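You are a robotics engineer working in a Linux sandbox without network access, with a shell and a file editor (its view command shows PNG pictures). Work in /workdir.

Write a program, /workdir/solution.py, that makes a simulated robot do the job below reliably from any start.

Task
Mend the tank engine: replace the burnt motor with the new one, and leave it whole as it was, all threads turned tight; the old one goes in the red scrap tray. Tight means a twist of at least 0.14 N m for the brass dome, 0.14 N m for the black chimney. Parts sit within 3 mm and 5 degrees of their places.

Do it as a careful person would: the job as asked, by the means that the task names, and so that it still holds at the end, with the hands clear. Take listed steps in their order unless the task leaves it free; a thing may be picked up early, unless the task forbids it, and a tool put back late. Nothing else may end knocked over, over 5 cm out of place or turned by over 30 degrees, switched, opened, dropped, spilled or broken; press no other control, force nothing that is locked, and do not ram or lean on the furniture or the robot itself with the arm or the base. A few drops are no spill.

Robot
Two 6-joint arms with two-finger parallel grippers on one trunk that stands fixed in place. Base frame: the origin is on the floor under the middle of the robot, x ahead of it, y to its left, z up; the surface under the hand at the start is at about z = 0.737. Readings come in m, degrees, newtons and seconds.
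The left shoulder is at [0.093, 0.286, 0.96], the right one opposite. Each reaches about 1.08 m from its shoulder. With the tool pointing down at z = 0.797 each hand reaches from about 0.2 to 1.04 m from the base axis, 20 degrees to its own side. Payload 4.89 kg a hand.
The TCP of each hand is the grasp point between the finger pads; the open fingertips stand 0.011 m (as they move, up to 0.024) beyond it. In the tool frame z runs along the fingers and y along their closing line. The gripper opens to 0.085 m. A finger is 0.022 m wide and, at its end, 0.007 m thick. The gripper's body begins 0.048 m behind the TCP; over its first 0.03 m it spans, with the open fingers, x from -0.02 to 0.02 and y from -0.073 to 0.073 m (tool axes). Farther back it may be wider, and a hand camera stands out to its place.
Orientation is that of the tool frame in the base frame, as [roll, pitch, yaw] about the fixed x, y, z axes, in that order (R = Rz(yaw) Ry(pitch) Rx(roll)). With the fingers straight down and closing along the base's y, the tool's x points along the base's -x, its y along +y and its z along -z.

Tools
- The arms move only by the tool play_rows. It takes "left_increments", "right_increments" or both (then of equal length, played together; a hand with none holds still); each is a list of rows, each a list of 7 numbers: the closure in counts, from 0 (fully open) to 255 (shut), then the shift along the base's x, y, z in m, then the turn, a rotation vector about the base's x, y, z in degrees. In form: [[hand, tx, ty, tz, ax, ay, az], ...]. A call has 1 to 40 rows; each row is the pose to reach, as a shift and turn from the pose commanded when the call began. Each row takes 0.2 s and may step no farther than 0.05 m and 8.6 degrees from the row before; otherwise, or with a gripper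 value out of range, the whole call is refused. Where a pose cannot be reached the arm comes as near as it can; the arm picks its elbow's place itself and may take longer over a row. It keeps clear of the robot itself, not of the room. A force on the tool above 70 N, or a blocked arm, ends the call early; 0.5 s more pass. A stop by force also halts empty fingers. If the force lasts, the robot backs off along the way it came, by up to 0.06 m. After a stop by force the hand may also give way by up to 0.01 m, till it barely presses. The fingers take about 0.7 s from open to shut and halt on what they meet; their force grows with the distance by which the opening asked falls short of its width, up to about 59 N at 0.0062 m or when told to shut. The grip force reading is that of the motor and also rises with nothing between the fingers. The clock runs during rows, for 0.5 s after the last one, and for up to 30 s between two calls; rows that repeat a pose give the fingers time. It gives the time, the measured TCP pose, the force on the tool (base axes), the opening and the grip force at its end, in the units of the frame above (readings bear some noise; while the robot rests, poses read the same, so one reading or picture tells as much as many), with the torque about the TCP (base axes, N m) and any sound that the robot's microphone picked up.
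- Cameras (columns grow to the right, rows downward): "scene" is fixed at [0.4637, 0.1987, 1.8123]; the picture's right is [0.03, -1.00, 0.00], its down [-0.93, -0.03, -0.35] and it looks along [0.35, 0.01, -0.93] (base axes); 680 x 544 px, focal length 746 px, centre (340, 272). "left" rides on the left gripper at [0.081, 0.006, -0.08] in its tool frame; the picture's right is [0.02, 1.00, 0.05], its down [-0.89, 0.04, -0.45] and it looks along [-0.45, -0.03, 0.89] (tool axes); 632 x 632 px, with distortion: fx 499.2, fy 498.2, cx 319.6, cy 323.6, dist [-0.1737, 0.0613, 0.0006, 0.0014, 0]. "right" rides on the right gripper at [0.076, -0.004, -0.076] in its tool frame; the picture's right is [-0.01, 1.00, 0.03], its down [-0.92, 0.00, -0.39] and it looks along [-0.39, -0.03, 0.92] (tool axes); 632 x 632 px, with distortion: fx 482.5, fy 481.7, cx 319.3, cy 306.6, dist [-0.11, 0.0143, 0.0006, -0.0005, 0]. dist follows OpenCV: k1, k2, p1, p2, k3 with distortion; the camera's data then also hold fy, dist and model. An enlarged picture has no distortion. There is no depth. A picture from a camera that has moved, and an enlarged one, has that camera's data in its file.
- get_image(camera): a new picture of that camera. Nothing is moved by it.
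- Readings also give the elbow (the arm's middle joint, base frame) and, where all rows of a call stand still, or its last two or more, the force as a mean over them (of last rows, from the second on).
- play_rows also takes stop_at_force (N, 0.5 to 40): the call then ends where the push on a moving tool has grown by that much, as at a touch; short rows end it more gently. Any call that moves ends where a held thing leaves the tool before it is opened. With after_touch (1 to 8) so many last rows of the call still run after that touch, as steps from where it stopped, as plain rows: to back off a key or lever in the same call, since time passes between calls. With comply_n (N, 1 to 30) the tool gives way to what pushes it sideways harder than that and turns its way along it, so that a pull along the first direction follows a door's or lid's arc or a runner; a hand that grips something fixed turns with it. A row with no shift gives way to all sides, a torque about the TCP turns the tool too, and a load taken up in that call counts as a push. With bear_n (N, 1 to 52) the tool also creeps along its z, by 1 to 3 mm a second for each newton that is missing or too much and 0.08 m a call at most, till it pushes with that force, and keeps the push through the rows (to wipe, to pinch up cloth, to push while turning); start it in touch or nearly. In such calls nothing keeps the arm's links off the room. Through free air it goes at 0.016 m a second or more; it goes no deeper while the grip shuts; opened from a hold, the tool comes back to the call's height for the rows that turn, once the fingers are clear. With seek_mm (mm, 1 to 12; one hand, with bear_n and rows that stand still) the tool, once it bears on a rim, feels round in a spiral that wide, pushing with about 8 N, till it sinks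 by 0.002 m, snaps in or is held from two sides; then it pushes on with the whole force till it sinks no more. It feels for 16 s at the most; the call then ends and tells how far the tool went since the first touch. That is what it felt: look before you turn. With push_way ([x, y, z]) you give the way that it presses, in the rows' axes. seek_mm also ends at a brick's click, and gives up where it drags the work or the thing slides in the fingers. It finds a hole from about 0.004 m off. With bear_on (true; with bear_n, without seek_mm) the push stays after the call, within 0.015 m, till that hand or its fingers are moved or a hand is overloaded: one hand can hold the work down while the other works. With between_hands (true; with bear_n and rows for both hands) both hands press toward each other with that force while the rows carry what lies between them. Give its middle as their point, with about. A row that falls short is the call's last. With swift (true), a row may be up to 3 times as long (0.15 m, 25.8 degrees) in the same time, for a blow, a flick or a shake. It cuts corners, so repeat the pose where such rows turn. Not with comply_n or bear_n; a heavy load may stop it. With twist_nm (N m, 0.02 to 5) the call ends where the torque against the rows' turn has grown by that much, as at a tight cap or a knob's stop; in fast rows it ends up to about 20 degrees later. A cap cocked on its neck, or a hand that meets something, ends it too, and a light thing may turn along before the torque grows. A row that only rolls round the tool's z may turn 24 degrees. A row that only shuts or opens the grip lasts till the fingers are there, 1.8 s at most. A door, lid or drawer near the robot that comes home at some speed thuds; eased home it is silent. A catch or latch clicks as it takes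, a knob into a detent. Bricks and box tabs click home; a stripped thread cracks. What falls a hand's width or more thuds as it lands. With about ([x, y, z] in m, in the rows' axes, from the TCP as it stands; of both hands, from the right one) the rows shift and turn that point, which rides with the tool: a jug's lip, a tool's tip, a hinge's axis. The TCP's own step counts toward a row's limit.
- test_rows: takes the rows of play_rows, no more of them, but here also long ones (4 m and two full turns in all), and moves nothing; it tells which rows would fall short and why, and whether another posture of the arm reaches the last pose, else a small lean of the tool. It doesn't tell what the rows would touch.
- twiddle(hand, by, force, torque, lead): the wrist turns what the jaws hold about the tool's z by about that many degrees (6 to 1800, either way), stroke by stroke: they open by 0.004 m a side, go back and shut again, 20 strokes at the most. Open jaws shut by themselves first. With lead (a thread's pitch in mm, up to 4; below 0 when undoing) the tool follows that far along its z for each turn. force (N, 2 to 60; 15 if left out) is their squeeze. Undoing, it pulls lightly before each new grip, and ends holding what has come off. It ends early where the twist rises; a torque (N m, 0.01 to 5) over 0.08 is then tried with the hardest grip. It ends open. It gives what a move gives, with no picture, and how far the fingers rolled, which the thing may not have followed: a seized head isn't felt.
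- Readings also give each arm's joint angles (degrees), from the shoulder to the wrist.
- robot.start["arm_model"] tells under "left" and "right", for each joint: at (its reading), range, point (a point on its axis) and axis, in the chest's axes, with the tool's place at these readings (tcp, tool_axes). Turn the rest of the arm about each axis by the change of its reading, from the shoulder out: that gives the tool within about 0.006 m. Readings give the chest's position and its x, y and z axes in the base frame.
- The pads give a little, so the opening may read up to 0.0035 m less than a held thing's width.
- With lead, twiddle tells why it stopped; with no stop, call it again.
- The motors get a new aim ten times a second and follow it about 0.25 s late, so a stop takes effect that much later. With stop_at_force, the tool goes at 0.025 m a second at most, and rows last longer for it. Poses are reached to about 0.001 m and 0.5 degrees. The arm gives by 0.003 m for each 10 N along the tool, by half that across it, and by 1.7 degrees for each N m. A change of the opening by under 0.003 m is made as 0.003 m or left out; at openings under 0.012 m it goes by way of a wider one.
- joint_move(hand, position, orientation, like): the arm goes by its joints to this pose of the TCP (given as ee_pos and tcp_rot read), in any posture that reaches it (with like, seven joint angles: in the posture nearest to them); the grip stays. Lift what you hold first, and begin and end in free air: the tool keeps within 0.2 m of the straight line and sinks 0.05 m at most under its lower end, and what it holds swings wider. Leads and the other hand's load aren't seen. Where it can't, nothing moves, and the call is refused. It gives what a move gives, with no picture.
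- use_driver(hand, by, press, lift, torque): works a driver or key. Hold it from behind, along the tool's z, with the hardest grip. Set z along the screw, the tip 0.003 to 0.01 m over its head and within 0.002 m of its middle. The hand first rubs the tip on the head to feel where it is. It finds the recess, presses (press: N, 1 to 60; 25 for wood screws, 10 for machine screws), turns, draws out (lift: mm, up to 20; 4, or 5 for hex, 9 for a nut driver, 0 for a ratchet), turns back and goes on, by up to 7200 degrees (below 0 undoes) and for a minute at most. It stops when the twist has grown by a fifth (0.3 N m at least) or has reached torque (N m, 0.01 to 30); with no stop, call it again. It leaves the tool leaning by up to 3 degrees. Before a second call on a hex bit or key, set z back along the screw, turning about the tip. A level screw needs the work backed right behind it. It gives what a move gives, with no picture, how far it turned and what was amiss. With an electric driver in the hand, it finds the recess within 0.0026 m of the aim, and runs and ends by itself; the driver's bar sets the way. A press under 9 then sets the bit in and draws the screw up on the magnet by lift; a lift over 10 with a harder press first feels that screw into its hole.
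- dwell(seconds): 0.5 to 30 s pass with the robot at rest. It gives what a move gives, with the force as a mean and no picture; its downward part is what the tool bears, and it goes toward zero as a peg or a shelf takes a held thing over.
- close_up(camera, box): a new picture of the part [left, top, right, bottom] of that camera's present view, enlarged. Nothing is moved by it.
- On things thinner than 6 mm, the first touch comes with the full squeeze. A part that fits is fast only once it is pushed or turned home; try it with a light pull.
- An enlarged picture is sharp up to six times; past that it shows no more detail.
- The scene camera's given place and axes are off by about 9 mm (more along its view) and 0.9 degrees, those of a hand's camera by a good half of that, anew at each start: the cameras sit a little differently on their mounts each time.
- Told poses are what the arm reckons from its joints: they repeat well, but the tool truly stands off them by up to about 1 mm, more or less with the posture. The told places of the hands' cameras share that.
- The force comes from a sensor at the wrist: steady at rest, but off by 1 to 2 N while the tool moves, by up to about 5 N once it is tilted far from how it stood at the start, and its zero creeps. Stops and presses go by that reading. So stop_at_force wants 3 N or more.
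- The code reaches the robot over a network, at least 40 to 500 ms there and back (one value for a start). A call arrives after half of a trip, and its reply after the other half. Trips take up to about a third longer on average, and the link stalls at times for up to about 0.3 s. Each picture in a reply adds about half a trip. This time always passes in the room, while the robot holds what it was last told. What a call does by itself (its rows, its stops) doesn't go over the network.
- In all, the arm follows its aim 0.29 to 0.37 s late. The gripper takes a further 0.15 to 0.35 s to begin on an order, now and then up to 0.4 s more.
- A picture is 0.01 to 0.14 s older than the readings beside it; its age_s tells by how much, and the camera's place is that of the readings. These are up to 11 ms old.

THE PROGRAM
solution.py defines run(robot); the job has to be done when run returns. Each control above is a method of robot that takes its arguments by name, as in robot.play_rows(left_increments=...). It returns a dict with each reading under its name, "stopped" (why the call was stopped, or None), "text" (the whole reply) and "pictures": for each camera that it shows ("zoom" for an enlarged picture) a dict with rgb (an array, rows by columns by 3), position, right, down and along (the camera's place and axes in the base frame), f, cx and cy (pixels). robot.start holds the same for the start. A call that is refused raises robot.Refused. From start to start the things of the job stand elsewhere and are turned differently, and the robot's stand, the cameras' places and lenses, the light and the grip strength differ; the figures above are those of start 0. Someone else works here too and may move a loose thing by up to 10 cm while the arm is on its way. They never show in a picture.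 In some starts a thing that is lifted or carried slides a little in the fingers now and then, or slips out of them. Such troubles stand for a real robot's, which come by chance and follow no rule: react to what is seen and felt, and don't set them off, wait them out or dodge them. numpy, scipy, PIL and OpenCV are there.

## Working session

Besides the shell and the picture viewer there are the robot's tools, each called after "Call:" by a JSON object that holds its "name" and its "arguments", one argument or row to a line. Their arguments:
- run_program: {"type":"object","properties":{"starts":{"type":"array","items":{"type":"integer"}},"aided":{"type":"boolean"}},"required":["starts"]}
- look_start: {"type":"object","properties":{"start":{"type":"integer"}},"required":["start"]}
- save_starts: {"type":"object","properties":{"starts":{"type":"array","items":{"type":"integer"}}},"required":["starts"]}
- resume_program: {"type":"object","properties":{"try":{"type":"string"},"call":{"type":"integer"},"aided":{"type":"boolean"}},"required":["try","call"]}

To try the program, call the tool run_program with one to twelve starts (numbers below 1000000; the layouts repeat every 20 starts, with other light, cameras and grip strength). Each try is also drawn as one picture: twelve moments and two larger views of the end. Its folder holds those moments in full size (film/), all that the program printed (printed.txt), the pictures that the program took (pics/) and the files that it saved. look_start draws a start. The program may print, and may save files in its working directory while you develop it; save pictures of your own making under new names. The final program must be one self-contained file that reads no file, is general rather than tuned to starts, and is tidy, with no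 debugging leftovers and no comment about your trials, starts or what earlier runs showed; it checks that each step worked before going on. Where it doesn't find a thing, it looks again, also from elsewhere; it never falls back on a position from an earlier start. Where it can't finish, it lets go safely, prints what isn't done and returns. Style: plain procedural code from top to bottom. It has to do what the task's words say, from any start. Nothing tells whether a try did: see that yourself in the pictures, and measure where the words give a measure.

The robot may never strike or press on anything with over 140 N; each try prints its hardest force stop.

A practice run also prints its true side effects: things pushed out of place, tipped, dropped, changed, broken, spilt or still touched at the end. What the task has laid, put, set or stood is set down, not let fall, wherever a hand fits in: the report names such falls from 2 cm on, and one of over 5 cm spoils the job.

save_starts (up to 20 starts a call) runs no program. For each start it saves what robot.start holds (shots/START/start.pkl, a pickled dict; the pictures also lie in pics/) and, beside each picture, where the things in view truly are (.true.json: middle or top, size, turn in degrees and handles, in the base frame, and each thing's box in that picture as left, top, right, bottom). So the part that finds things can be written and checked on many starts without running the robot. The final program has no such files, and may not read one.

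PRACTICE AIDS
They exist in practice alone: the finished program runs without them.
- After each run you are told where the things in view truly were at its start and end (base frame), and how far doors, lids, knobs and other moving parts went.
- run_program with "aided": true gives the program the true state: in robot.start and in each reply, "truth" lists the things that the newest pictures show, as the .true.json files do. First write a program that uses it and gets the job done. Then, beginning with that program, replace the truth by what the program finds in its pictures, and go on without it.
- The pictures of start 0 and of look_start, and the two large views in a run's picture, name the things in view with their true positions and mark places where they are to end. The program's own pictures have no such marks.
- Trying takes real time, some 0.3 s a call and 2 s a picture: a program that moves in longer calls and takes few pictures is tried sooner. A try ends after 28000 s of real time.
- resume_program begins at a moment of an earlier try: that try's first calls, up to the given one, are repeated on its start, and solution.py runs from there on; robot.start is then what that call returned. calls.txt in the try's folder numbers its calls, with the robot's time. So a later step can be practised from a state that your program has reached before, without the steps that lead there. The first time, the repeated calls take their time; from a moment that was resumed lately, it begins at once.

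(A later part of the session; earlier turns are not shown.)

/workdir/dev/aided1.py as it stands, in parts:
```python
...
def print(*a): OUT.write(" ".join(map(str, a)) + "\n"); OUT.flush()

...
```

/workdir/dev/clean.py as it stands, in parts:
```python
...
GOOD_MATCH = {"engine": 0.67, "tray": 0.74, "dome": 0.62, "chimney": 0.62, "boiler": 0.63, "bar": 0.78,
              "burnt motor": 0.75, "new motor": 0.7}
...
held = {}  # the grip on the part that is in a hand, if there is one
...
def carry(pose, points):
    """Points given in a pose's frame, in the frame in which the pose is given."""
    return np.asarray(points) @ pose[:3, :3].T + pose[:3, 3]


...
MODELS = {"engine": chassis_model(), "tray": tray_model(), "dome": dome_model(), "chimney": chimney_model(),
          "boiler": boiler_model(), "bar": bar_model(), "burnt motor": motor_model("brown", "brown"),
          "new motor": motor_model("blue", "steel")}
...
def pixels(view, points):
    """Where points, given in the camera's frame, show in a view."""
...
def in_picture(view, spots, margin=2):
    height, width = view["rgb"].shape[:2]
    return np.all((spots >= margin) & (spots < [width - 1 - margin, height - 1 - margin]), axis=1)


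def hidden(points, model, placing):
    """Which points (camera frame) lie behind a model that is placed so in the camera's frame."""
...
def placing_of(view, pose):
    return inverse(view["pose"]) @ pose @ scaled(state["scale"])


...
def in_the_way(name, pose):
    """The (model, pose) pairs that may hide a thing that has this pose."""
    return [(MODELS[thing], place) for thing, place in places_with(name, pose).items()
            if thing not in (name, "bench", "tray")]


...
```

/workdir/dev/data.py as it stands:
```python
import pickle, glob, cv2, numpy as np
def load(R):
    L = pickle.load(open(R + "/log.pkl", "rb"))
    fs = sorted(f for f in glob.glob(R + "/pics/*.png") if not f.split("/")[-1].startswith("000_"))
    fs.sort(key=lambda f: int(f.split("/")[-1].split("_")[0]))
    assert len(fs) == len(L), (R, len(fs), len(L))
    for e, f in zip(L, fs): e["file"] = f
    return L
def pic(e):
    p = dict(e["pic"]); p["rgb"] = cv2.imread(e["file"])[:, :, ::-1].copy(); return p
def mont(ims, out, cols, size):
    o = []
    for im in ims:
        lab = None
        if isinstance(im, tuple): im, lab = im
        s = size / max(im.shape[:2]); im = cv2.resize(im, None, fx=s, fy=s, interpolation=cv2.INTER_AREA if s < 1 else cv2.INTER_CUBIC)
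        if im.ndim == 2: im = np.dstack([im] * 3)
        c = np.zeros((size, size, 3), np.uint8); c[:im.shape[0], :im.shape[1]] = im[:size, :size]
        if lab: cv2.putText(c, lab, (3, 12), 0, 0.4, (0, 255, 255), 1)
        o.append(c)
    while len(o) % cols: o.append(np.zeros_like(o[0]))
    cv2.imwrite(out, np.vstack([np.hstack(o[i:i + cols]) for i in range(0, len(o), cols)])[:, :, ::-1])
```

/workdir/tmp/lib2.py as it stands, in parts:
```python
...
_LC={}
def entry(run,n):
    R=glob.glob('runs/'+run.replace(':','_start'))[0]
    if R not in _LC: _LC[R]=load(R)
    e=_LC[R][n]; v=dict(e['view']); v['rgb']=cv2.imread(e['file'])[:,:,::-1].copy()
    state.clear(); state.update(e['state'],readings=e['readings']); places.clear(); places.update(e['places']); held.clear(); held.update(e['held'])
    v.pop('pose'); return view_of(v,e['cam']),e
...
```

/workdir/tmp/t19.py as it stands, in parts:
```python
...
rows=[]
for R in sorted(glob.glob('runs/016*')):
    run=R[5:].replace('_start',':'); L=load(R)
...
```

```bash
cd /workdir && ls runs/017_start51 runs/017_start51/pics | head -60; cat tmp/sv2.py tmp/lib2.py; cat runs/017_start51/calls.txt | sed -n '40,75p' | cut -c1-200
```

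```text
runs/017_start51:
calls.pkl
calls.txt
film
film.png
log.pkl
out.txt
pics
printed.txt
solution.py

runs/017_start51/pics:
000_left.json
000_left.png
000_right.json
000_right.png
000_scene.json
000_scene.png
002_left.json
002_left.png
004_left.json
004_left.png
007_right.json
007_right.png
009_right.json
009_right.png
013_scene.json
013_scene.png
017_right.json
017_right.png
020_right.json
020_right.png
022_right.json
022_right.png
025_right.json
025_right.png
028_scene.json
028_scene.png
032_left.json
032_left.png
034_scene.json
034_scene.png
037_right.json
037_right.png
038_zoom.json
038_zoom.png
041_right.json
041_right.png
042_zoom.json
042_zoom.png
075_right.json
075_right.png
076_zoom.json
076_zoom.png
077_zoom.json
077_zoom.png
078_zoom.json
078_zoom.png
082_right.json
082_right.png
exec(open('tmp/lib2.py').read())
ims=[]
for a in sys.argv[3:]:
    run,n,*o=a.split(','); v,e=entry(run,int(n)); v['rgb']=(255*(v['rgb']/255.)**0.7).astype(np.uint8); im=v['rgb'].copy(); lab=a
    for name,g,p,m in e['fits'][-2:]:
        if o: p,m=bm(v,name,g)
        if p is None: continue
        w=dict(v,screens=v['screens']+[(MODELS[t], placing_of(v,q)) for t, q in places_with(name, p).items() if t not in (name, "bench", "tray")])
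        im=draw(w,[(MODELS[name],p)],1,7,im=im); lab+=' %s %.2f'%(name,m)
    ims.append((im,lab))
mont(ims,'tmp/m.png',int(sys.argv[1]),int(sys.argv[2]))
exec(open('tmp/lib.py').read()); exec(compile(open('dev/clean.py').read(),'dev/clean.py','exec'))
_LC={}
def entry(run,n):
    R=glob.glob('runs/'+run.replace(':','_start'))[0]
    if R not in _LC: _LC[R]=load(R)
    e=_LC[R][n]; v=dict(e['view']); v['rgb']=cv2.imread(e['file'])[:,:,::-1].copy()
    state.clear(); state.update(e['state'],readings=e['readings']); places.clear(); places.update(e['places']); held.clear(); held.update(e['held'])
    v.pop('pose'); return view_of(v,e['cam']),e
def crop(im,v,pose,r,up=1):
    c=carry(inverse(v['pose']),[carry(pose,[0,0,.012])]); q=(pixels(v,c)[0]*up).astype(int); h=int(r*v['f']/c[0,2]*up)
    return im[max(0,q[1]-h):q[1]+h,max(0,q[0]-h):q[0]+h]

def bm(v,name,*g):
    global best_match
    keep=(dict(places),dict(held)); f=best_match; R=[]
    best_match=lambda *a:(R.append(f(*a)),R[-1])[1]
    sight(v,name,*g); best_match=f
    places.clear(); places.update(keep[0]); held.clear(); held.update(keep[1])
    if held: places[held["name"]] = tool(held["hand"]) @ inverse(held["grasp"])
    return (g[0] if R[0][0] is None else R[0][0]),R[0][1]
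40 66.3 s play_rows
41 70.6 s play_rows
42 75.0 s play_rows
43 76.1 s play_rows
44 77.1 s play_rows
45 81.4 s play_rows
46 85.5 s play_rows
47 86.5 s play_rows
48 87.6 s play_rows
49 92.0 s play_rows
50 93.3 s play_rows
51 95.0 s play_rows
52 96.2 s play_rows
53 98.0 s play_rows
54 99.1 s play_rows
55 100.4 s play_rows
56 104.4 s play_rows
57 106.3 s play_rows
58 106.3 s get_image
59 108.4 s close_up
60 108.8 s close_up
61 109.1 s close_up
62 110.7 s play_rows
63 111.6 s play_rows
64 111.6 s get_image
65 113.7 s close_up
66 117.2 s play_rows
67 117.2 s get_image
68 120.7 s play_rows
69 121.5 s play_rows
70 121.6 s get_image
71 123.7 s close_up
72 127.0 s play_rows
73 127.1 s get_image
74 132.0 s play_rows
75 132.0 s get_image
```

View /workdir/runs/017_start51/film.png

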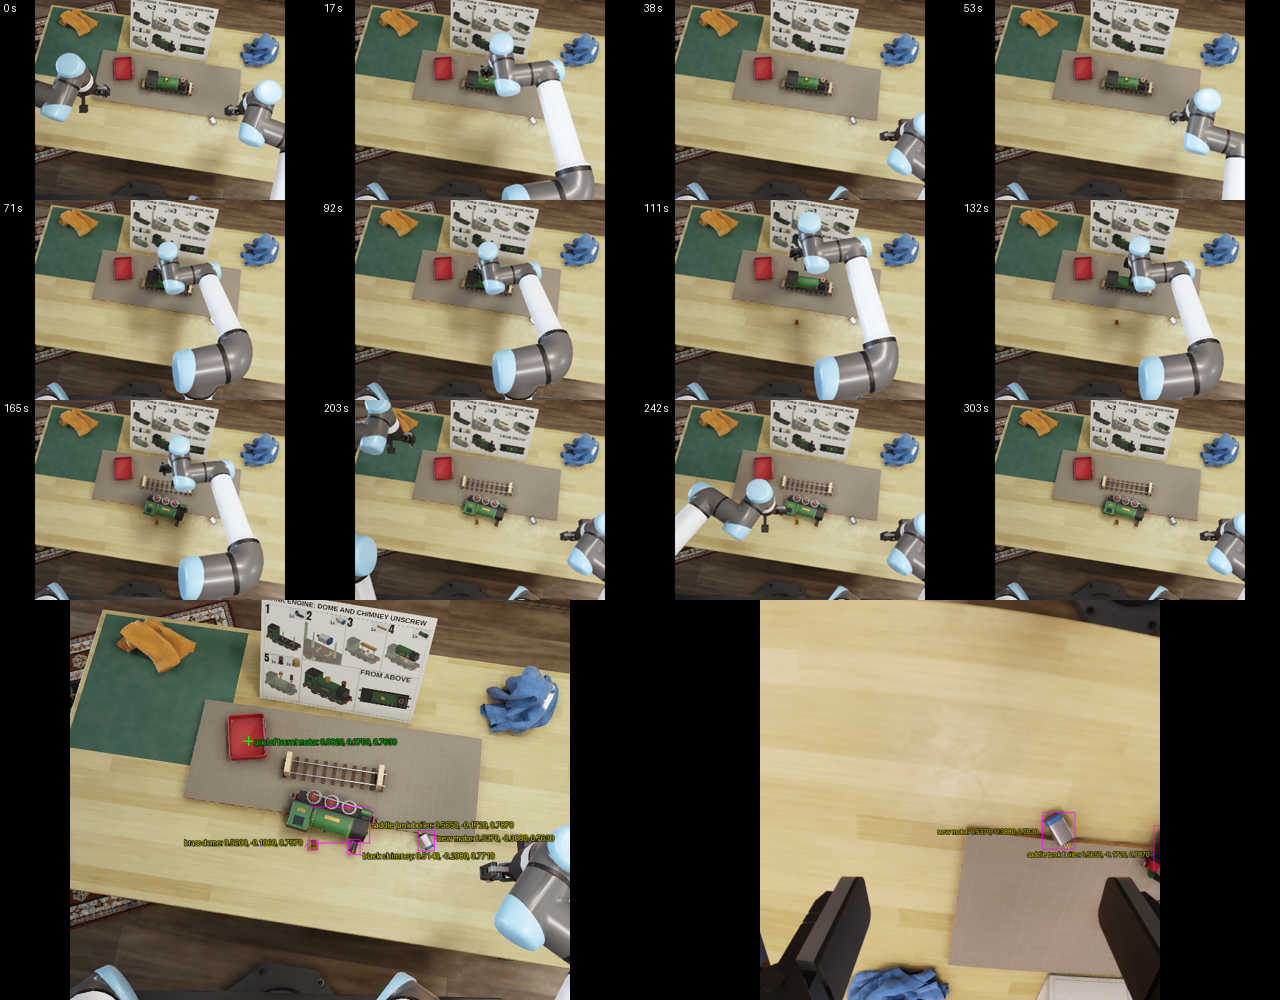

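```bash
cd /workdir && cat runs/017_start51/printed.txt | head; python - <<'E'
import pickle,numpy as np
np.set_printoptions(precision=3,suppress=True,linewidth=160)
C=pickle.load(open('runs/017_start51/calls.pkl','rb'))
for c in C:
    if 130<c['clock']<152:
        print(c['clock'],c['right_ee_pos'],c['right_tcp_rot'],c['right_joint angles'],c['right_elbow'],len(c['rows']),c['stopped'])
E
cat tmp/lib.py; python - <<'E'
import pickle
s=pickle.load(open('/workdir/shots/0/start.pkl','rb'))
import pprint; pprint.pprint(s['arm_model']['right'],width=200,compact=True)
E
```

```text
Stopped: the engine was not found. Not done: dome to the bench, chimney to the bench, boiler to the bench, bar to the bench, burnt motor to the tray, new motor to the engine, bar to the engine, boiler to the engine, dome to the engine, chimney to the engine.
132.0 [0.7043, -0.1883, 0.9403] [179.9, 0.2, -107.1] [8.4, 29.3, 0.0, 82.9, 112.2, 89.8, -64.5] [0.265, -0.383, 1.33] 21 None
135.2 [0.7037, -0.1885, 0.9405] [180.0, 0.2, 172.7] [8.5, 29.2, 0.0, 83.1, 112.4, 90.1, 15.8] [0.264, -0.3821, 1.3311] 12 None
142.6 [0.5675, -0.1062, 0.857] [-179.7, 36.8, 0.1] [14.9, 40.9, 0.0, 75.2, 80.2, 80.9, -168.0] [0.327, -0.342, 1.281] 28 stopped in row 28 (right hand): the force on the tool passed its limit at 70 N (the readings are from after the stop); the commanded pose is now the measured one
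145.1 [0.5556, -0.1022, 0.8439] [179.9, 27.9, -0.5] [16.3, 35.8, 0.0, 85.2, 94.0, 82.3, -165.1] [0.2969, -0.3439, 1.305] 5 stopped in row 5 (right hand): the force on the tool passed its limit at 87 N (the readings are from after the stop); the commanded pose is now the measured one
146.3 [0.5548, -0.0995, 0.8415] [-179.8, 22.2, 0.0] [16.9, 33.3, 0.0, 89.8, 101.8, 83.4, -164.2] [0.2819, -0.3451, 1.315] 4 stopped in row 4 (right hand): the force on the tool passed its limit at 109 N (the readings are from after the stop); the commanded pose is now the measured one
147.2 [0.5552, -0.101, 0.839] [-179.6, 27.1, -0.5] [16.3, 35.5, 0.0, 86.4, 96.0, 82.0, -164.9] [0.2951, -0.3443, 1.3061] 16 stopped in row 2 (right hand): the force on the tool changed by as much as was asked; the commanded pose now lies on the row's line, as far along as the tool got
148.1 [0.5542, -0.101, 0.8408] [-179.6, 27.6, -0.5] [16.2, 35.6, 0.0, 86.0, 95.1, 81.9, -165.1] [0.296, -0.344, 1.305] 1 None
149.2 [0.581, -0.1009, 0.872] [-179.6, 27.5, -0.6] [15.6, 36.4, 0.0, 79.4, 89.4, 82.2, -165.5] [0.3011, -0.3451, 1.302] 2 None
import sys,time,json,os; sys.path.insert(0,'dev')
from data import *
for _f in ('a_head','b_geom','d_shape','e_models','f_fit','g_search'): exec(compile(open('dev/%s.py'%_f).read(),'dev/%s.py'%_f,'exec'))
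np.set_printoptions(suppress=True,linewidth=160,legacy='1.25')
def campose(p):
    T=np.eye(4); R=np.array([p["right"],p["down"],p["along"]]).T; u,_,v=np.linalg.svd(R); T[:3,:3]=u@v; T[:3,3]=p["position"]; return T
def vw(p):
    v=dict(rgb=p['rgb'],f=p['f'],fy=p.get('fy',p['f']),cx=p['cx'],cy=p['cy'],dist=p.get('dist',np.zeros(5)),pose=campose(p),screens=[])
    v['smooth']=cv2.GaussianBlur(p['rgb'].astype(np.float32),(0,0),0.8); return v
def truths(n,cam='*'):
    T={}
    for f in glob.glob('shots/%d/pics/000_%s.true.json'%(n,cam)):
        j=json.load(open(f))
        for x in (j if isinstance(j,list) else j.get('things',j)): T[x['name']]=x
    return T
WHOLE=assembly((MODELS['engine'],np.eye(4)),*[(MODELS[n],frame(PARTS[n]['seat'])) for n in('boiler','dome','chimney')])
def draw(view,items,up=1,sp=4,col=(0,255,255),im=None):
    if im is None: im=cv2.resize(view['rgb'],None,fx=up,fy=up,interpolation=cv2.INTER_CUBIC)
    for model,pose in items:
        T=placing_of(view,pose); pr,sh,n=edge_samples(view,model,T,sp,view['screens'])
        for q in (pixels(view,carry(T,on_edges(model,pr,sh)))+0.5)*up-0.5: cv2.circle(im,(int(q[0]*16),int(q[1]*16)),12,col,-1,cv2.LINE_AA,4)
    return im
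{'at': [21.43, 13.77, 0.0, 88.72, 102.52, 89.93, 21.39],
 'axis': [[0.0, 0.0, 1.0], [-0.3653, 0.9309, 0.0], [0.0, 0.0, 0.0], [-0.3653, 0.9309, 0.0], [0.3653, -0.9309, 0.0], [-0.9309, -0.3653, -0.0004], [-0.0001, 0.0013, -1.0]],
 'point': [[0.06, -0.42, 0.0], [0.0096, -0.2915, 0.0], [0.0096, -0.2915, 0.0], [0.1516, -0.3765, 0.4128], [0.5079, -0.2367, 0.328], [0.4615, -0.1185, 0.328], [0.5546, -0.0818, 0.228]],
 'range': [[-170.0, 170.0], [-95.0, 112.0], [0.0, 0.0], [2.0, 164.0], [-66.0, 273.0], [-170.0, 170.0], [-175.0, 175.0]],
 'slides': [False, False, False, False, False, False, False],
 'tcp': [0.5546, -0.0816, 0.086],
 'tool_axes': [[-1.0, -0.0007, 0.0001], [-0.0007, 1.0, 0.0013], [-0.0001, 0.0013, -1.0]]}
```

```bash
cd /workdir && ls runs | sed 's/_start.*//' | sort | uniq -c | tr '\n' ' '; for r in runs/00[6-9]* runs/01[0-6]*; do [ -f $r/out.txt ] && grep -n -i -E "left the|leaves|slipp|thud" $r/out.txt | head -3 | while read l; do n=${l%%:*}; echo "$r $(head -$n $r/out.txt | grep BRING | tail -1 | cut -c1-50) | $(echo $l | cut -c1-110) | $(tail -n +$n $r/out.txt | grep FOUND | head -1| cut -c1-90)"; done; done
```

```text
      1 002       1 003       1 004       1 005       1 006       1 007       4 009      12 010       4 011       2 012      12 013       4 014       1 015      12 016      10 017 runs/010_start3  | 31: 172.7 TEXT ['stopped in row 6 (right hand): the held thing left the tool; the commanded pose is now the me | 
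runs/013_start43  323.4 BRING ('new motor', 'engine') | 93: 344.0 TEXT right {} [ 0.5 -0.1 0.6] heard: thud / stopped in row 8 (right hand): the held thing left the t |  349.1   FOUND new motor (692.5 -313.2 765.3 | yaw 68.8 tilt 79.0)
runs/013_start55   58.5 BRING ('dome', 'bench') | 41: 124.3 TEXT left {'stop_at_force': 7} [ 0.1 0.2 -0.3] stopped in row 3 (left hand): the held thing left the |  131.1   FOUND dome (719.7 202.6 853.5 | yaw -165.4 tilt 0.7)
runs/013_start55  331.0 BRING ('new motor', 'engine') | 105: 351.8 TEXT left {} [-0.4 -0.4 0. ] heard: thud / stopped in row 11 (left hand): the held thing left the t |  357.5   FOUND new motor (745.3 -69.5 753.9 | yaw 78.0 tilt 6.5)
runs/013_start59  351.3 BRING ('dome', 'engine') | 112: 362.6 TEXT left {} [ 0. -0.1 0.1] stopped in row 3 (left hand): the held thing left the tool; the command |  367.1   FOUND dome (762.1 52.3 756.1 | yaw 179.8 tilt 0.1)
runs/014_start44  331.6 BRING ('boiler', 'engine') | 123: 345.2 TEXT right {} [-0.2 0.7 -0.5] stopped in row 5 (right hand): the held thing left the tool; the comm |  350.4   FOUND boiler (546.9 -10.6 729.7 | yaw -85.1 tilt 0.2)
runs/014_start48  237.9 BRING ('boiler', 'bench') | 70: 256.3 TEXT left {'stop_at_force': 7} [ 0.1 0.7 -0.6] stopped in row 13 (left hand): the held thing left th |  262.1   FOUND boiler (722.6 136.1 793.8 | yaw -82.3 tilt 0.0)
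runs/016_start63  417.3 BRING ('dome', 'engine') | 142: 431.6 TEXT right {} [ 0.9 0.5 -0.2] stopped in row 4 (right hand): the held thing left the tool; the comm |  435.3   FOUND dome (684.9 -106.1 758.9 | yaw 172.5 tilt 0.2)
runs/016_start65  275.8 BRING ('burnt motor', 'tray') | 92: 293.8 TEXT right {} [ 0.1 -0.7 -0.3] heard: thud / stopped in row 4 (right hand): the held thing left the  |  299.2   FOUND burnt motor (731.6 -27.0 757.6 | yaw -99.0 tilt 0.4)
runs/016_start66  403.7 BRING ('dome', 'engine') | 139: 417.0 TEXT left {} [-0.1 -0.8 -0.5] stopped in row 3 (left hand): the held thing left the tool; the comma |  421.3   FOUND dome (659.2 41.4 757.8 | yaw 179.8 tilt 0.1)
```

```bash
cd /workdir && for s in 62 59 41 40; do echo == $s; sed -n '/SLIP/,$p' runs/017_start$s/out.txt | grep -v -E " match |roll|TEXT|comes_off" | tail -22 | cut -c1-130; done
```

```text
== 62
 267.8 checked (-0.1 0.4 0.3 | yaw 0.3 tilt 0.0) False
 267.8   grip right (-14.1 0.0 1.9 | yaw -0.0 tilt 125.0) 0.02
 279.0   take True
 285.4   lower down (-41.4 -90.6 -36.3 | yaw 90.0 tilt 90.0) True short 1.5
 288.3   is_at dome bench False (-41.4 -89.9 -35.0 | yaw -89.4 tilt 96.0)
 300.4 checked (-0.1 0.2 0.4 | yaw 0.3 tilt 0.1) False
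 300.4   grip right (-14.1 0.0 1.9 | yaw -0.0 tilt 125.0) 0.02
 310.3   take True
 316.8   lower down (-41.4 -90.6 -36.3 | yaw 90.0 tilt 90.0) True short 0.5
 319.8   is_at dome bench False (-43.9 -89.5 -35.1 | yaw -89.9 tilt 95.1)
 331.9 checked (-0.0 0.2 -0.0 | yaw 0.3 tilt 0.0) False
 331.9   grip right (-14.1 0.0 1.9 | yaw -0.0 tilt 125.0) 0.02
 342.2   take True
 348.8   lower down (-41.4 -90.6 -36.3 | yaw 90.0 tilt 90.0) True short 1.1
 351.7   is_at dome bench False (-42.0 -90.2 -35.1 | yaw -93.6 tilt 95.1)
 363.6 checked (-0.1 0.4 0.2 | yaw 0.4 tilt 0.2) False
 363.6   grip right (-14.1 0.0 1.9 | yaw -0.0 tilt 125.0) 0.02
 374.6   take True
 381.1   lower down (-41.4 -90.6 -36.3 | yaw 90.0 tilt 90.0) True short 0.9
 384.1   is_at dome bench False (-42.1 -90.2 -35.2 | yaw -89.9 tilt 95.1)
 384.1   is_at dome bench False (-42.1 -90.2 -35.2 | yaw -89.9 tilt 95.1)
 388.0 END cpu 28 views 58 calls 160
== 59
 489.8   FIND ('chimney', array([ 0.87784524, -0.03023863]))
 499.4   FOUND chimney (48.3 26.7 -47.3 | yaw 7.7 tilt 85.8)
 519.8 checked (0.8 -0.5 0.2 | yaw -0.1 tilt 0.2) False
 519.8 Error no grip
 519.8   is_at dome tray False (-276.0 121.0 4.7 | yaw 96.5 tilt 0.1)
 519.8   is_at new motor tray False (-516.0 157.0 -10.2 | yaw -88.8 tilt 0.3)
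 519.8   grip left (0.0 0.0 28.7 | yaw 0.0 tilt 0.0) 0.02
 532.4   take True
 538.8   lower down (-40.1 -87.9 -47.8 | yaw -90.0 tilt 0.0) True short 0.6
 541.9   FIND ('chimney', array([ 0.88092926, -0.03026455]))
 551.2   FOUND chimney (47.6 23.0 -45.5 | yaw 0.2 tilt 86.4)
 571.8 checked (0.8 -0.5 0.2 | yaw -0.1 tilt 0.2) False
 571.8 Error no grip
 571.8   is_at dome tray False (-275.9 120.2 4.9 | yaw 96.0 tilt 0.2)
 571.8   is_at new motor tray False (-516.0 157.0 -10.2 | yaw -88.8 tilt 0.3)
 571.8   grip left (0.0 0.0 28.7 | yaw 0.0 tilt 0.0) 0.02
 583.1   take True
 589.5   lower down (-40.1 -87.9 -47.8 | yaw -90.0 tilt 0.0) True short -0.2
 592.8   FIND ('chimney', array([ 0.8772431 , -0.02976172]))
 602.3   FOUND chimney (48.3 23.4 -46.0 | yaw 2.0 tilt 86.3)
 602.3   is_at chimney bench False (48.3 23.4 -46.0 | yaw 2.0 tilt 86.3)
 610.0 END cpu 60 views 80 calls 206
== 41
 460.6   FIND ('chimney', array([ 0.64685764, -0.17677959]))
 465.0   FOUND chimney (41.7 -49.0 -50.8 | yaw -87.7 tilt 0.2)
 480.4 checked (-1.4 -0.0 0.2 | yaw 0.2 tilt 0.1) False
 480.4 Error no grip
 480.4   is_at dome tray False (-310.9 6.0 6.1 | yaw 120.4 tilt 0.1)
 480.4   is_at new motor tray False (-462.3 -84.3 5.9 | yaw -149.2 tilt 0.2)
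 480.4   grip right (0.0 0.0 29.1 | yaw 0.0 tilt 0.0) 0.02
 492.9   take True
 499.6   lower down (-41.6 -91.1 -49.5 | yaw -90.0 tilt 0.0) True short 1.7
 502.8   FIND ('chimney', array([ 0.64715352, -0.17714379]))
 507.3   FOUND chimney (41.6 -48.8 -51.3 | yaw -86.4 tilt 0.1)
 522.2 checked (-1.5 -0.0 0.1 | yaw 0.2 tilt 0.1) False
 522.2 Error no grip
 522.2   is_at dome tray False (-311.3 5.2 6.0 | yaw 120.2 tilt 0.2)
 522.2   is_at new motor tray False (-462.3 -84.3 5.9 | yaw -149.2 tilt 0.2)
 522.2   grip right (0.0 0.0 29.1 | yaw 0.0 tilt 0.0) 0.02
 535.6   take True
 542.2   lower down (-41.6 -91.1 -49.5 | yaw -90.0 tilt 0.0) True short 1.8
 545.4   FIND ('chimney', array([ 0.6473629 , -0.17702492]))
 549.9   FOUND chimney (41.3 -49.2 -50.9 | yaw -86.4 tilt 0.2)
 549.9   is_at chimney bench False (41.3 -49.2 -50.9 | yaw -86.4 tilt 0.2)
 556.2 END cpu 61 views 81 calls 202
== 40
 657.4   FOUND dome (-138.2 -86.6 -74.1 | yaw -105.9 tilt 0.0)
 671.3 checked (0.9 0.3 0.1 | yaw -0.0 tilt 0.2) False
 671.3   grip left (3.2 3.2 28.8 | yaw 45.0 tilt 15.0) 0.02
 674.9   FIND ('dome', array([0.69788864, 0.27914177]))
 680.3   FOUND dome (-128.5 -82.9 -79.5 | yaw -105.7 tilt 0.8)
 680.3   take False
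 694.1 checked (0.9 0.4 0.1 | yaw 0.0 tilt 0.1) False
 694.1   grip left (4.5 0.0 28.8 | yaw 0.0 tilt 15.0) 0.02
 698.9   FIND ('dome', array([0.70398098, 0.27070018]))
 703.5   FOUND dome (-129.5 31.8 -40.1 | yaw 2.9 tilt 92.0)
 703.5   take False
 717.6 checked (0.9 0.3 0.1 | yaw -0.0 tilt 0.1) False
 717.6 Error no grip
 717.6   is_at chimney tray False (-256.2 -42.1 1.5 | yaw 140.0 tilt 0.2)
 717.6   is_at burnt motor tray True (-1.1 -1.3 6.3 | yaw -121.4 tilt 0.0)
 717.6   grip left (0.0 0.0 40.6 | yaw 0.0 tilt 0.0) 0.02
 731.8   take True
 739.1   lower down (-42.5 -93.1 -50.6 | yaw -90.0 tilt 0.0) True short 0.4
 742.7   FIND ('dome', array([0.81461755, 0.30090685]))
 747.5   FOUND dome (-33.9 -91.8 -77.0 | yaw -105.5 tilt 0.0)
 747.5   is_at dome engine False (92.2 7.8 -130.5 | yaw -15.5 tilt 0.1)
 753.2 END cpu 62 views 113 calls 273
```

```bash
cd /workdir && for s in 62 59 41 40 46 54 57 56; do echo == $s; grep -n -B1 "FOUND" runs/017_start$s/out.txt | grep -v '^--' | paste - - | awk '{print $3,$4,$6,"|",$(NF-7),$(NF-6),$(NF-5),$(NF-2),$NF}' | tail -n +4 | head -14; done
```

```text
== 62
v17 dome 0.90 | (-17.2 -95.1 -37.1 -99.6 95.4)
== 59
v24 chimney 0.80 | (44.0 -88.9 -43.7 85.2 96.5)
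v30 chimney 0.76 | (49.1 28.0 -44.0 0.4 88.3)
v37 chimney 0.82 | (48.0 26.6 -47.1 0.3 85.6)
v44 chimney 0.90 | (47.9 23.5 -46.0 2.7 86.0)
v51 chimney 0.89 | (48.2 23.5 -46.1 7.4 86.0)
v58 chimney 0.88 | (48.1 23.6 -46.5 7.6 85.9)
v65 chimney 0.91 | (48.3 26.7 -47.3 7.7 85.8)
v72 chimney 0.87 | (47.6 23.0 -45.5 0.2 86.4)
v79 chimney 0.88 | (48.3 23.4 -46.0 2.0 86.3)
== 41
v17 dome 0.89 | (-41.8 -79.1 -52.8 -86.8 0.2)
v24 chimney 0.98 | (41.6 -48.7 -51.7 -86.5 0.2)
v31 chimney 0.98 | (41.6 -49.0 -50.6 -86.4 0.2)
v38 chimney 1.00 | (257.3 -96.4 -43.2 -43.9 92.0)
v45 chimney 0.97 | (38.0 -48.0 -53.2 -87.0 0.3)
v52 chimney 0.98 | (41.5 -49.1 -51.3 -87.2 0.2)
v59 chimney 0.99 | (41.4 -49.4 -50.9 -87.5 0.2)
v66 chimney 0.98 | (41.7 -49.0 -50.8 -87.7 0.2)
v73 chimney 0.98 | (41.6 -48.8 -51.3 -86.4 0.1)
v80 chimney 0.98 | (41.3 -49.2 -50.9 -86.4 0.2)
== 40
v23 chimney 0.99 | (43.5 -0.5 55.7 -89.6 0.1)
v41 burnt match | (-326.9 76.5 -45.6 8.5 0.1)
v50 bar 0.90 | (-202.7 -215.7 -65.5 -4.1 0.2)
v66 dome 0.65 | (54.8 -82.1 -58.8 -105.2 0.0)
v76 dome 0.94 | (48.5 -83.7 -78.5 -105.3 0.0)
v86 dome 0.96 | (14.2 -51.8 -49.3 -104.7 0.1)
v93 dome 0.69 | (-138.2 -86.6 -74.1 -105.9 0.0)
v99 dome 0.93 | (-128.5 -82.9 -79.5 -105.7 0.8)
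v105 dome 0.69 | (-129.5 31.8 -40.1 2.9 92.0)
v112 dome 0.97 | (-33.9 -91.8 -77.0 -105.5 0.0)
== 46
v23 chimney 0.67 | (-128.0 6.5 11.6 47.0 91.9)
v30 chimney 0.77 | (44.0 -36.9 -37.3 104.4 97.0)
v38 boiler 0.79 | (-20.5 32.1 -29.4 1.9 90.0)
v42 engine 0.74 | (0.3 1.0 -0.4 0.6 0.4)
v46 boiler 0.90 | (-36.7 3.8 -28.9 -178.0 90.0)
v50 engine 0.74 | (0.5 0.8 -0.3 0.5 0.4)
v54 boiler 0.83 | (-33.8 55.0 -29.2 -178.0 90.0)
v58 engine 0.73 | (0.2 1.2 -0.2 0.5 0.6)
v62 boiler 0.90 | (-6.4 25.0 -53.1 0.5 0.0)
v66 engine 0.73 | (0.3 1.1 -0.8 0.4 0.4)
v70 boiler 0.89 | (-42.8 32.0 -53.6 -179.6 0.0)
v74 engine 0.73 | (0.3 1.1 -0.7 0.5 0.3)
v78 boiler 0.88 | (-41.7 31.0 -54.5 -179.7 0.0)
v82 engine 0.74 | (0.3 1.1 -0.5 0.5 0.4)
== 54
v47 bar 0.99 | (-194.0 -207.9 -63.3 -0.3 0.3)
v53 bar 0.99 | (-158.1 -166.6 -61.9 179.4 0.2)
v65 boiler 0.93 | (-0.7 -0.3 -0.8 0.3 0.0)
v70 dome 0.63 | (-137.8 -16.5 13.1 80.2 92.0)
v77 dome 0.97 | (-36.4 -84.3 -74.1 -79.3 0.0)
== 57
v18 dome 0.94 | (-43.6 0.5 55.5 -89.8 0.1)
v36 boiler 0.76 | (-182.2 28.7 51.2 178.5 180.0)
v43 boiler 0.83 | (-65.6 1.2 -56.1 -0.0 5.1)
v50 boiler 0.74 | (-83.2 37.7 -30.0 -4.0 90.0)
v57 boiler 1.00 | (-20.0 19.8 -57.1 -0.1 0.0)
v64 boiler 0.84 | (-93.8 3.2 -59.7 0.8 0.0)
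v70 dome 0.94 | (-130.5 -102.3 -52.8 -79.1 0.1)
v72 boiler 0.96 | (-67.5 33.3 -30.7 -5.3 90.0)
v79 boiler 1.00 | (-16.9 19.8 -56.2 -0.0 0.0)
v88 boiler 0.63 | (-12.7 13.2 29.1 -0.0 93.0)
v95 boiler 0.65 | (-11.6 13.5 25.5 0.1 93.0)
== 56
v21 dome 1.00 | (91.4 31.9 -57.9 -99.3 0.0)
v27 new match | (155.9 -161.2 -52.6 164.3 90.6)
v29 dome 1.00 | (28.0 36.5 -7.3 -99.2 0.0)
v35 new match | (155.9 -161.4 -53.0 164.5 90.8)
v37 dome 0.69 | (166.1 -139.5 -36.8 -94.2 89.8)
v43 new match | (158.5 -151.1 -61.1 164.7 0.0)
v50 dome 0.93 | (-47.0 -232.2 -60.5 -99.2 0.1)
v59 chimney 0.99 | (50.2 -88.3 -51.8 -99.8 0.1)
v73 new match | (158.1 -150.9 -62.1 165.5 0.3)
```

```bash
cd /workdir && python tmp/sv2.py 4 400 017:59,30 017:41,24 017:41,38 017:40,66 017:40,76 017:40,86 017:40,105 017:54,77 017:56,21 017:56,29 017:46,38 017:57,57
```

```text
(no output)
```

View /workdir/tmp/m.png

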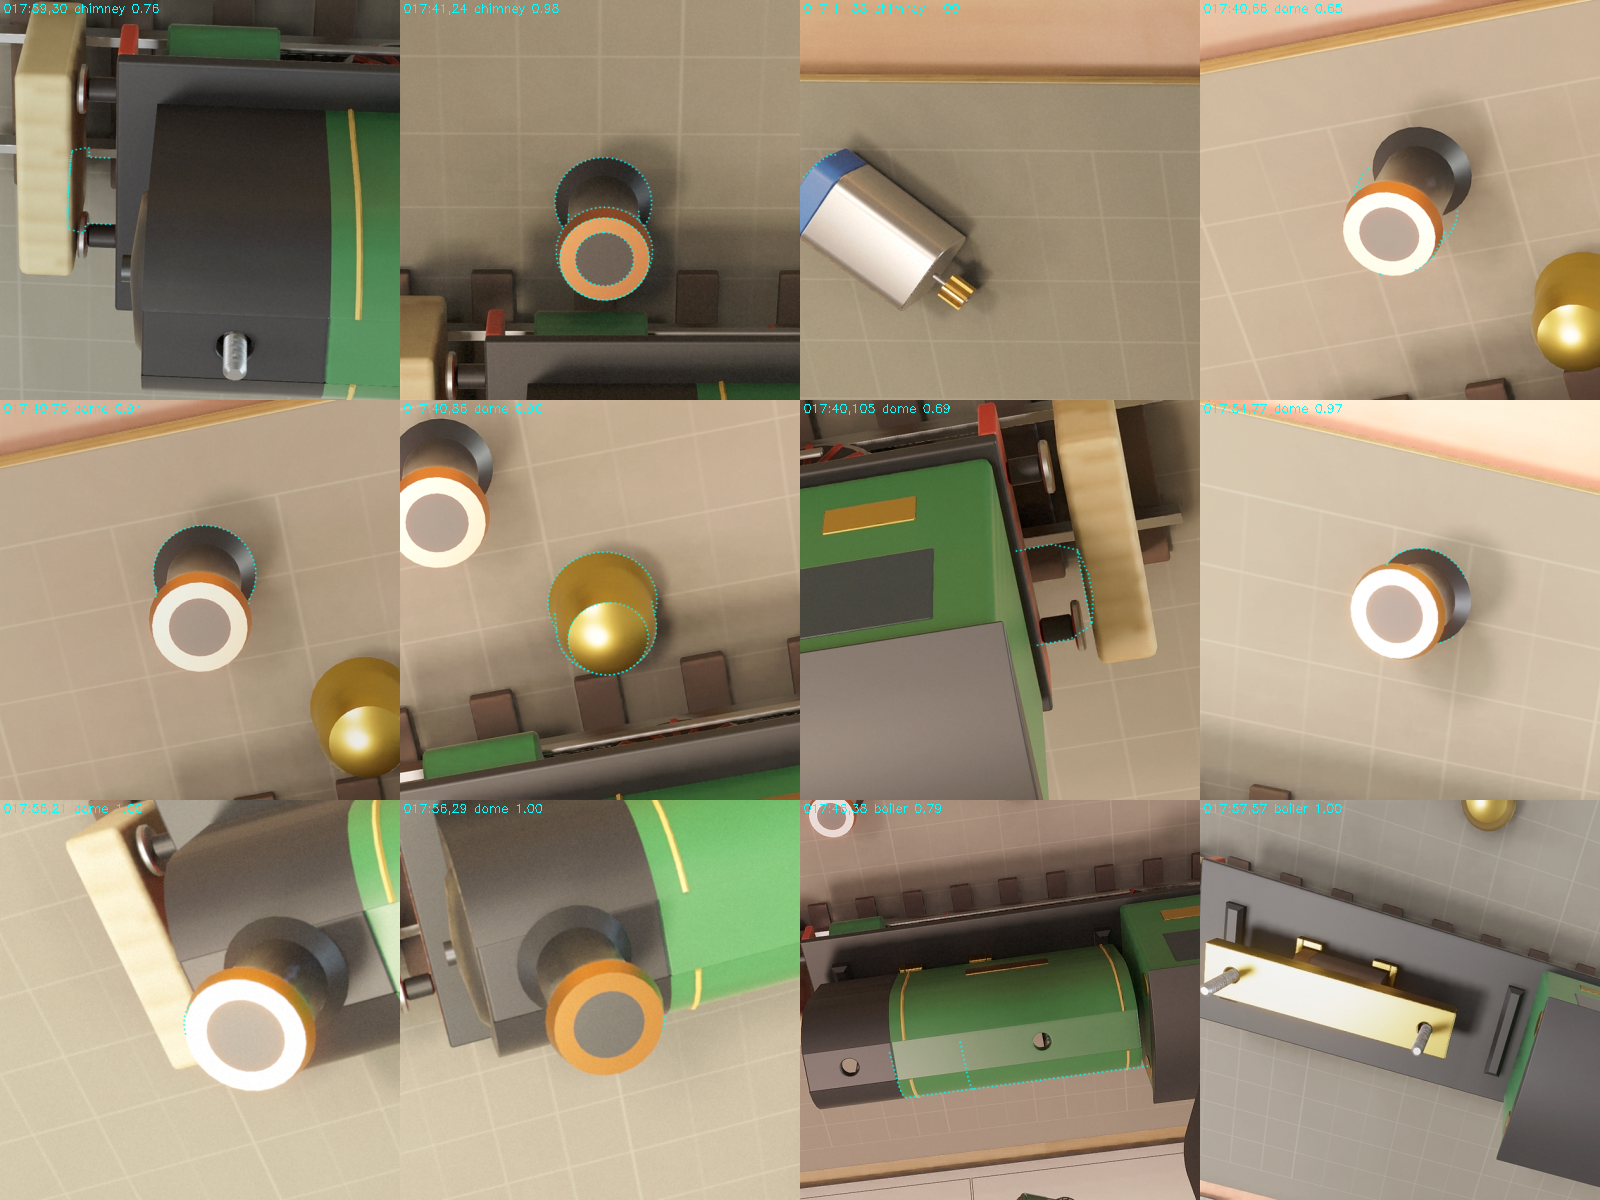

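```bash
cd /workdir && cp dev/clean.py dev/clean_v2.py && cat > tmp/t20.py <<'E'
exec(open('tmp/lib2.py').read())
import collections
S=collections.defaultdict(list)
for R in sorted(glob.glob('runs/016*')):
    run=R[5:].replace('_start',':'); L=load(R); _LC[R]=L
    for n,e in enumerate(L):
        if len(e['fits']) not in (1,2) or 'bench' not in e['places']: continue
        v,e=entry(run,n)
        for name,g,p,m in e['fits']:
            if p is None or m<GOOD_MATCH[name]: continue
            pts=carry(placing_of(v,p),MODELS[name]['points']); seen=in_picture(v,pixels(v,pts))
            for s,w in v['screens']+[(mo,placing_of(v,q)) for mo,q in in_the_way(name,p)]: seen&=~hidden(pts,s,w)
            S[name,name==held.get('name')].append((round(seen.mean(),2),round(m,2),run,n))
for k,x in sorted(S.items()): x.sort(); print(k,len(x),x[:3],'med',x[len(x)//2][0],'min match',sorted(y[1] for y in x)[:4])
E
python tmp/t20.py
```

```text
('bar', False) 48 [(0.74, 0.95, '016:50', 50), (0.77, 0.88, '016:63', 49), (0.79, 0.94, '016:60', 28)] med 1.0 min match [0.83, 0.88, 0.92, 0.92]
('bar', True) 11 [(0.49, 0.98, '016:66', 49), (0.77, 0.99, '016:63', 48), (0.87, 0.9, '016:60', 43)] med 0.87 min match [0.9, 0.91, 0.91, 0.93]
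('boiler', False) 46 [(0.86, 0.86, '016:61', 51), (0.89, 0.82, '016:50', 55), (0.89, 0.88, '016:75', 51)] med 0.99 min match [0.65, 0.66, 0.73, 0.74]
('boiler', True) 16 [(0.6, 0.88, '016:49', 48), (0.6, 0.91, '016:63', 53), (0.6, 0.91, '016:67', 48)] med 0.62 min match [0.83, 0.84, 0.85, 0.87]
('burnt motor', False) 46 [(0.87, 0.96, '016:64', 31), (0.89, 0.91, '016:50', 31), (0.89, 0.92, '016:53', 31)] med 1.0 min match [0.87, 0.88, 0.88, 0.89]
('chimney', False) 46 [(0.91, 0.94, '016:66', 78), (0.91, 0.96, '016:67', 64), (0.91, 0.99, '016:64', 66)] med 1.0 min match [0.68, 0.86, 0.89, 0.91]
('chimney', True) 11 [(0.83, 0.94, '016:67', 62), (0.83, 0.95, '016:75', 64), (0.83, 0.97, '016:49', 62)] med 0.83 min match [0.94, 0.94, 0.95, 0.96]
('dome', False) 50 [(0.92, 0.94, '016:66', 69), (0.92, 0.96, '016:49', 55), (1.0, 0.93, '016:50', 63)] med 1.0 min match [0.93, 0.93, 0.94, 0.94]
('dome', True) 12 [(0.82, 0.95, '016:49', 53), (0.83, 0.97, '016:75', 55), (0.85, 0.93, '016:50', 61)] med 0.86 min match [0.92, 0.93, 0.93, 0.94]
('engine', False) 234 [(0.01, 0.93, '016:67', 61), (0.01, 0.95, '016:66', 75), (0.01, 0.97, '016:60', 63)] med 0.29 min match [0.78, 0.78, 0.78, 0.82]
('new motor', False) 34 [(0.86, 0.95, '016:65', 45), (0.87, 0.94, '016:75', 39), (0.87, 0.97, '016:61', 39)] med 1.0 min match [0.81, 0.83, 0.85, 0.87]
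('new motor', True) 14 [(0.84, 0.97, '016:67', 37), (0.88, 0.97, '016:75', 37), (0.88, 0.99, '016:65', 43)] med 0.89 min match [0.94, 0.95, 0.96, 0.96]
('tray', False) 11 [(0.72, 0.94, '016:60', 32), (0.76, 0.93, '016:65', 38), (0.86, 0.94, '016:61', 32)] med 1.0 min match [0.92, 0.93, 0.93, 0.93]
```

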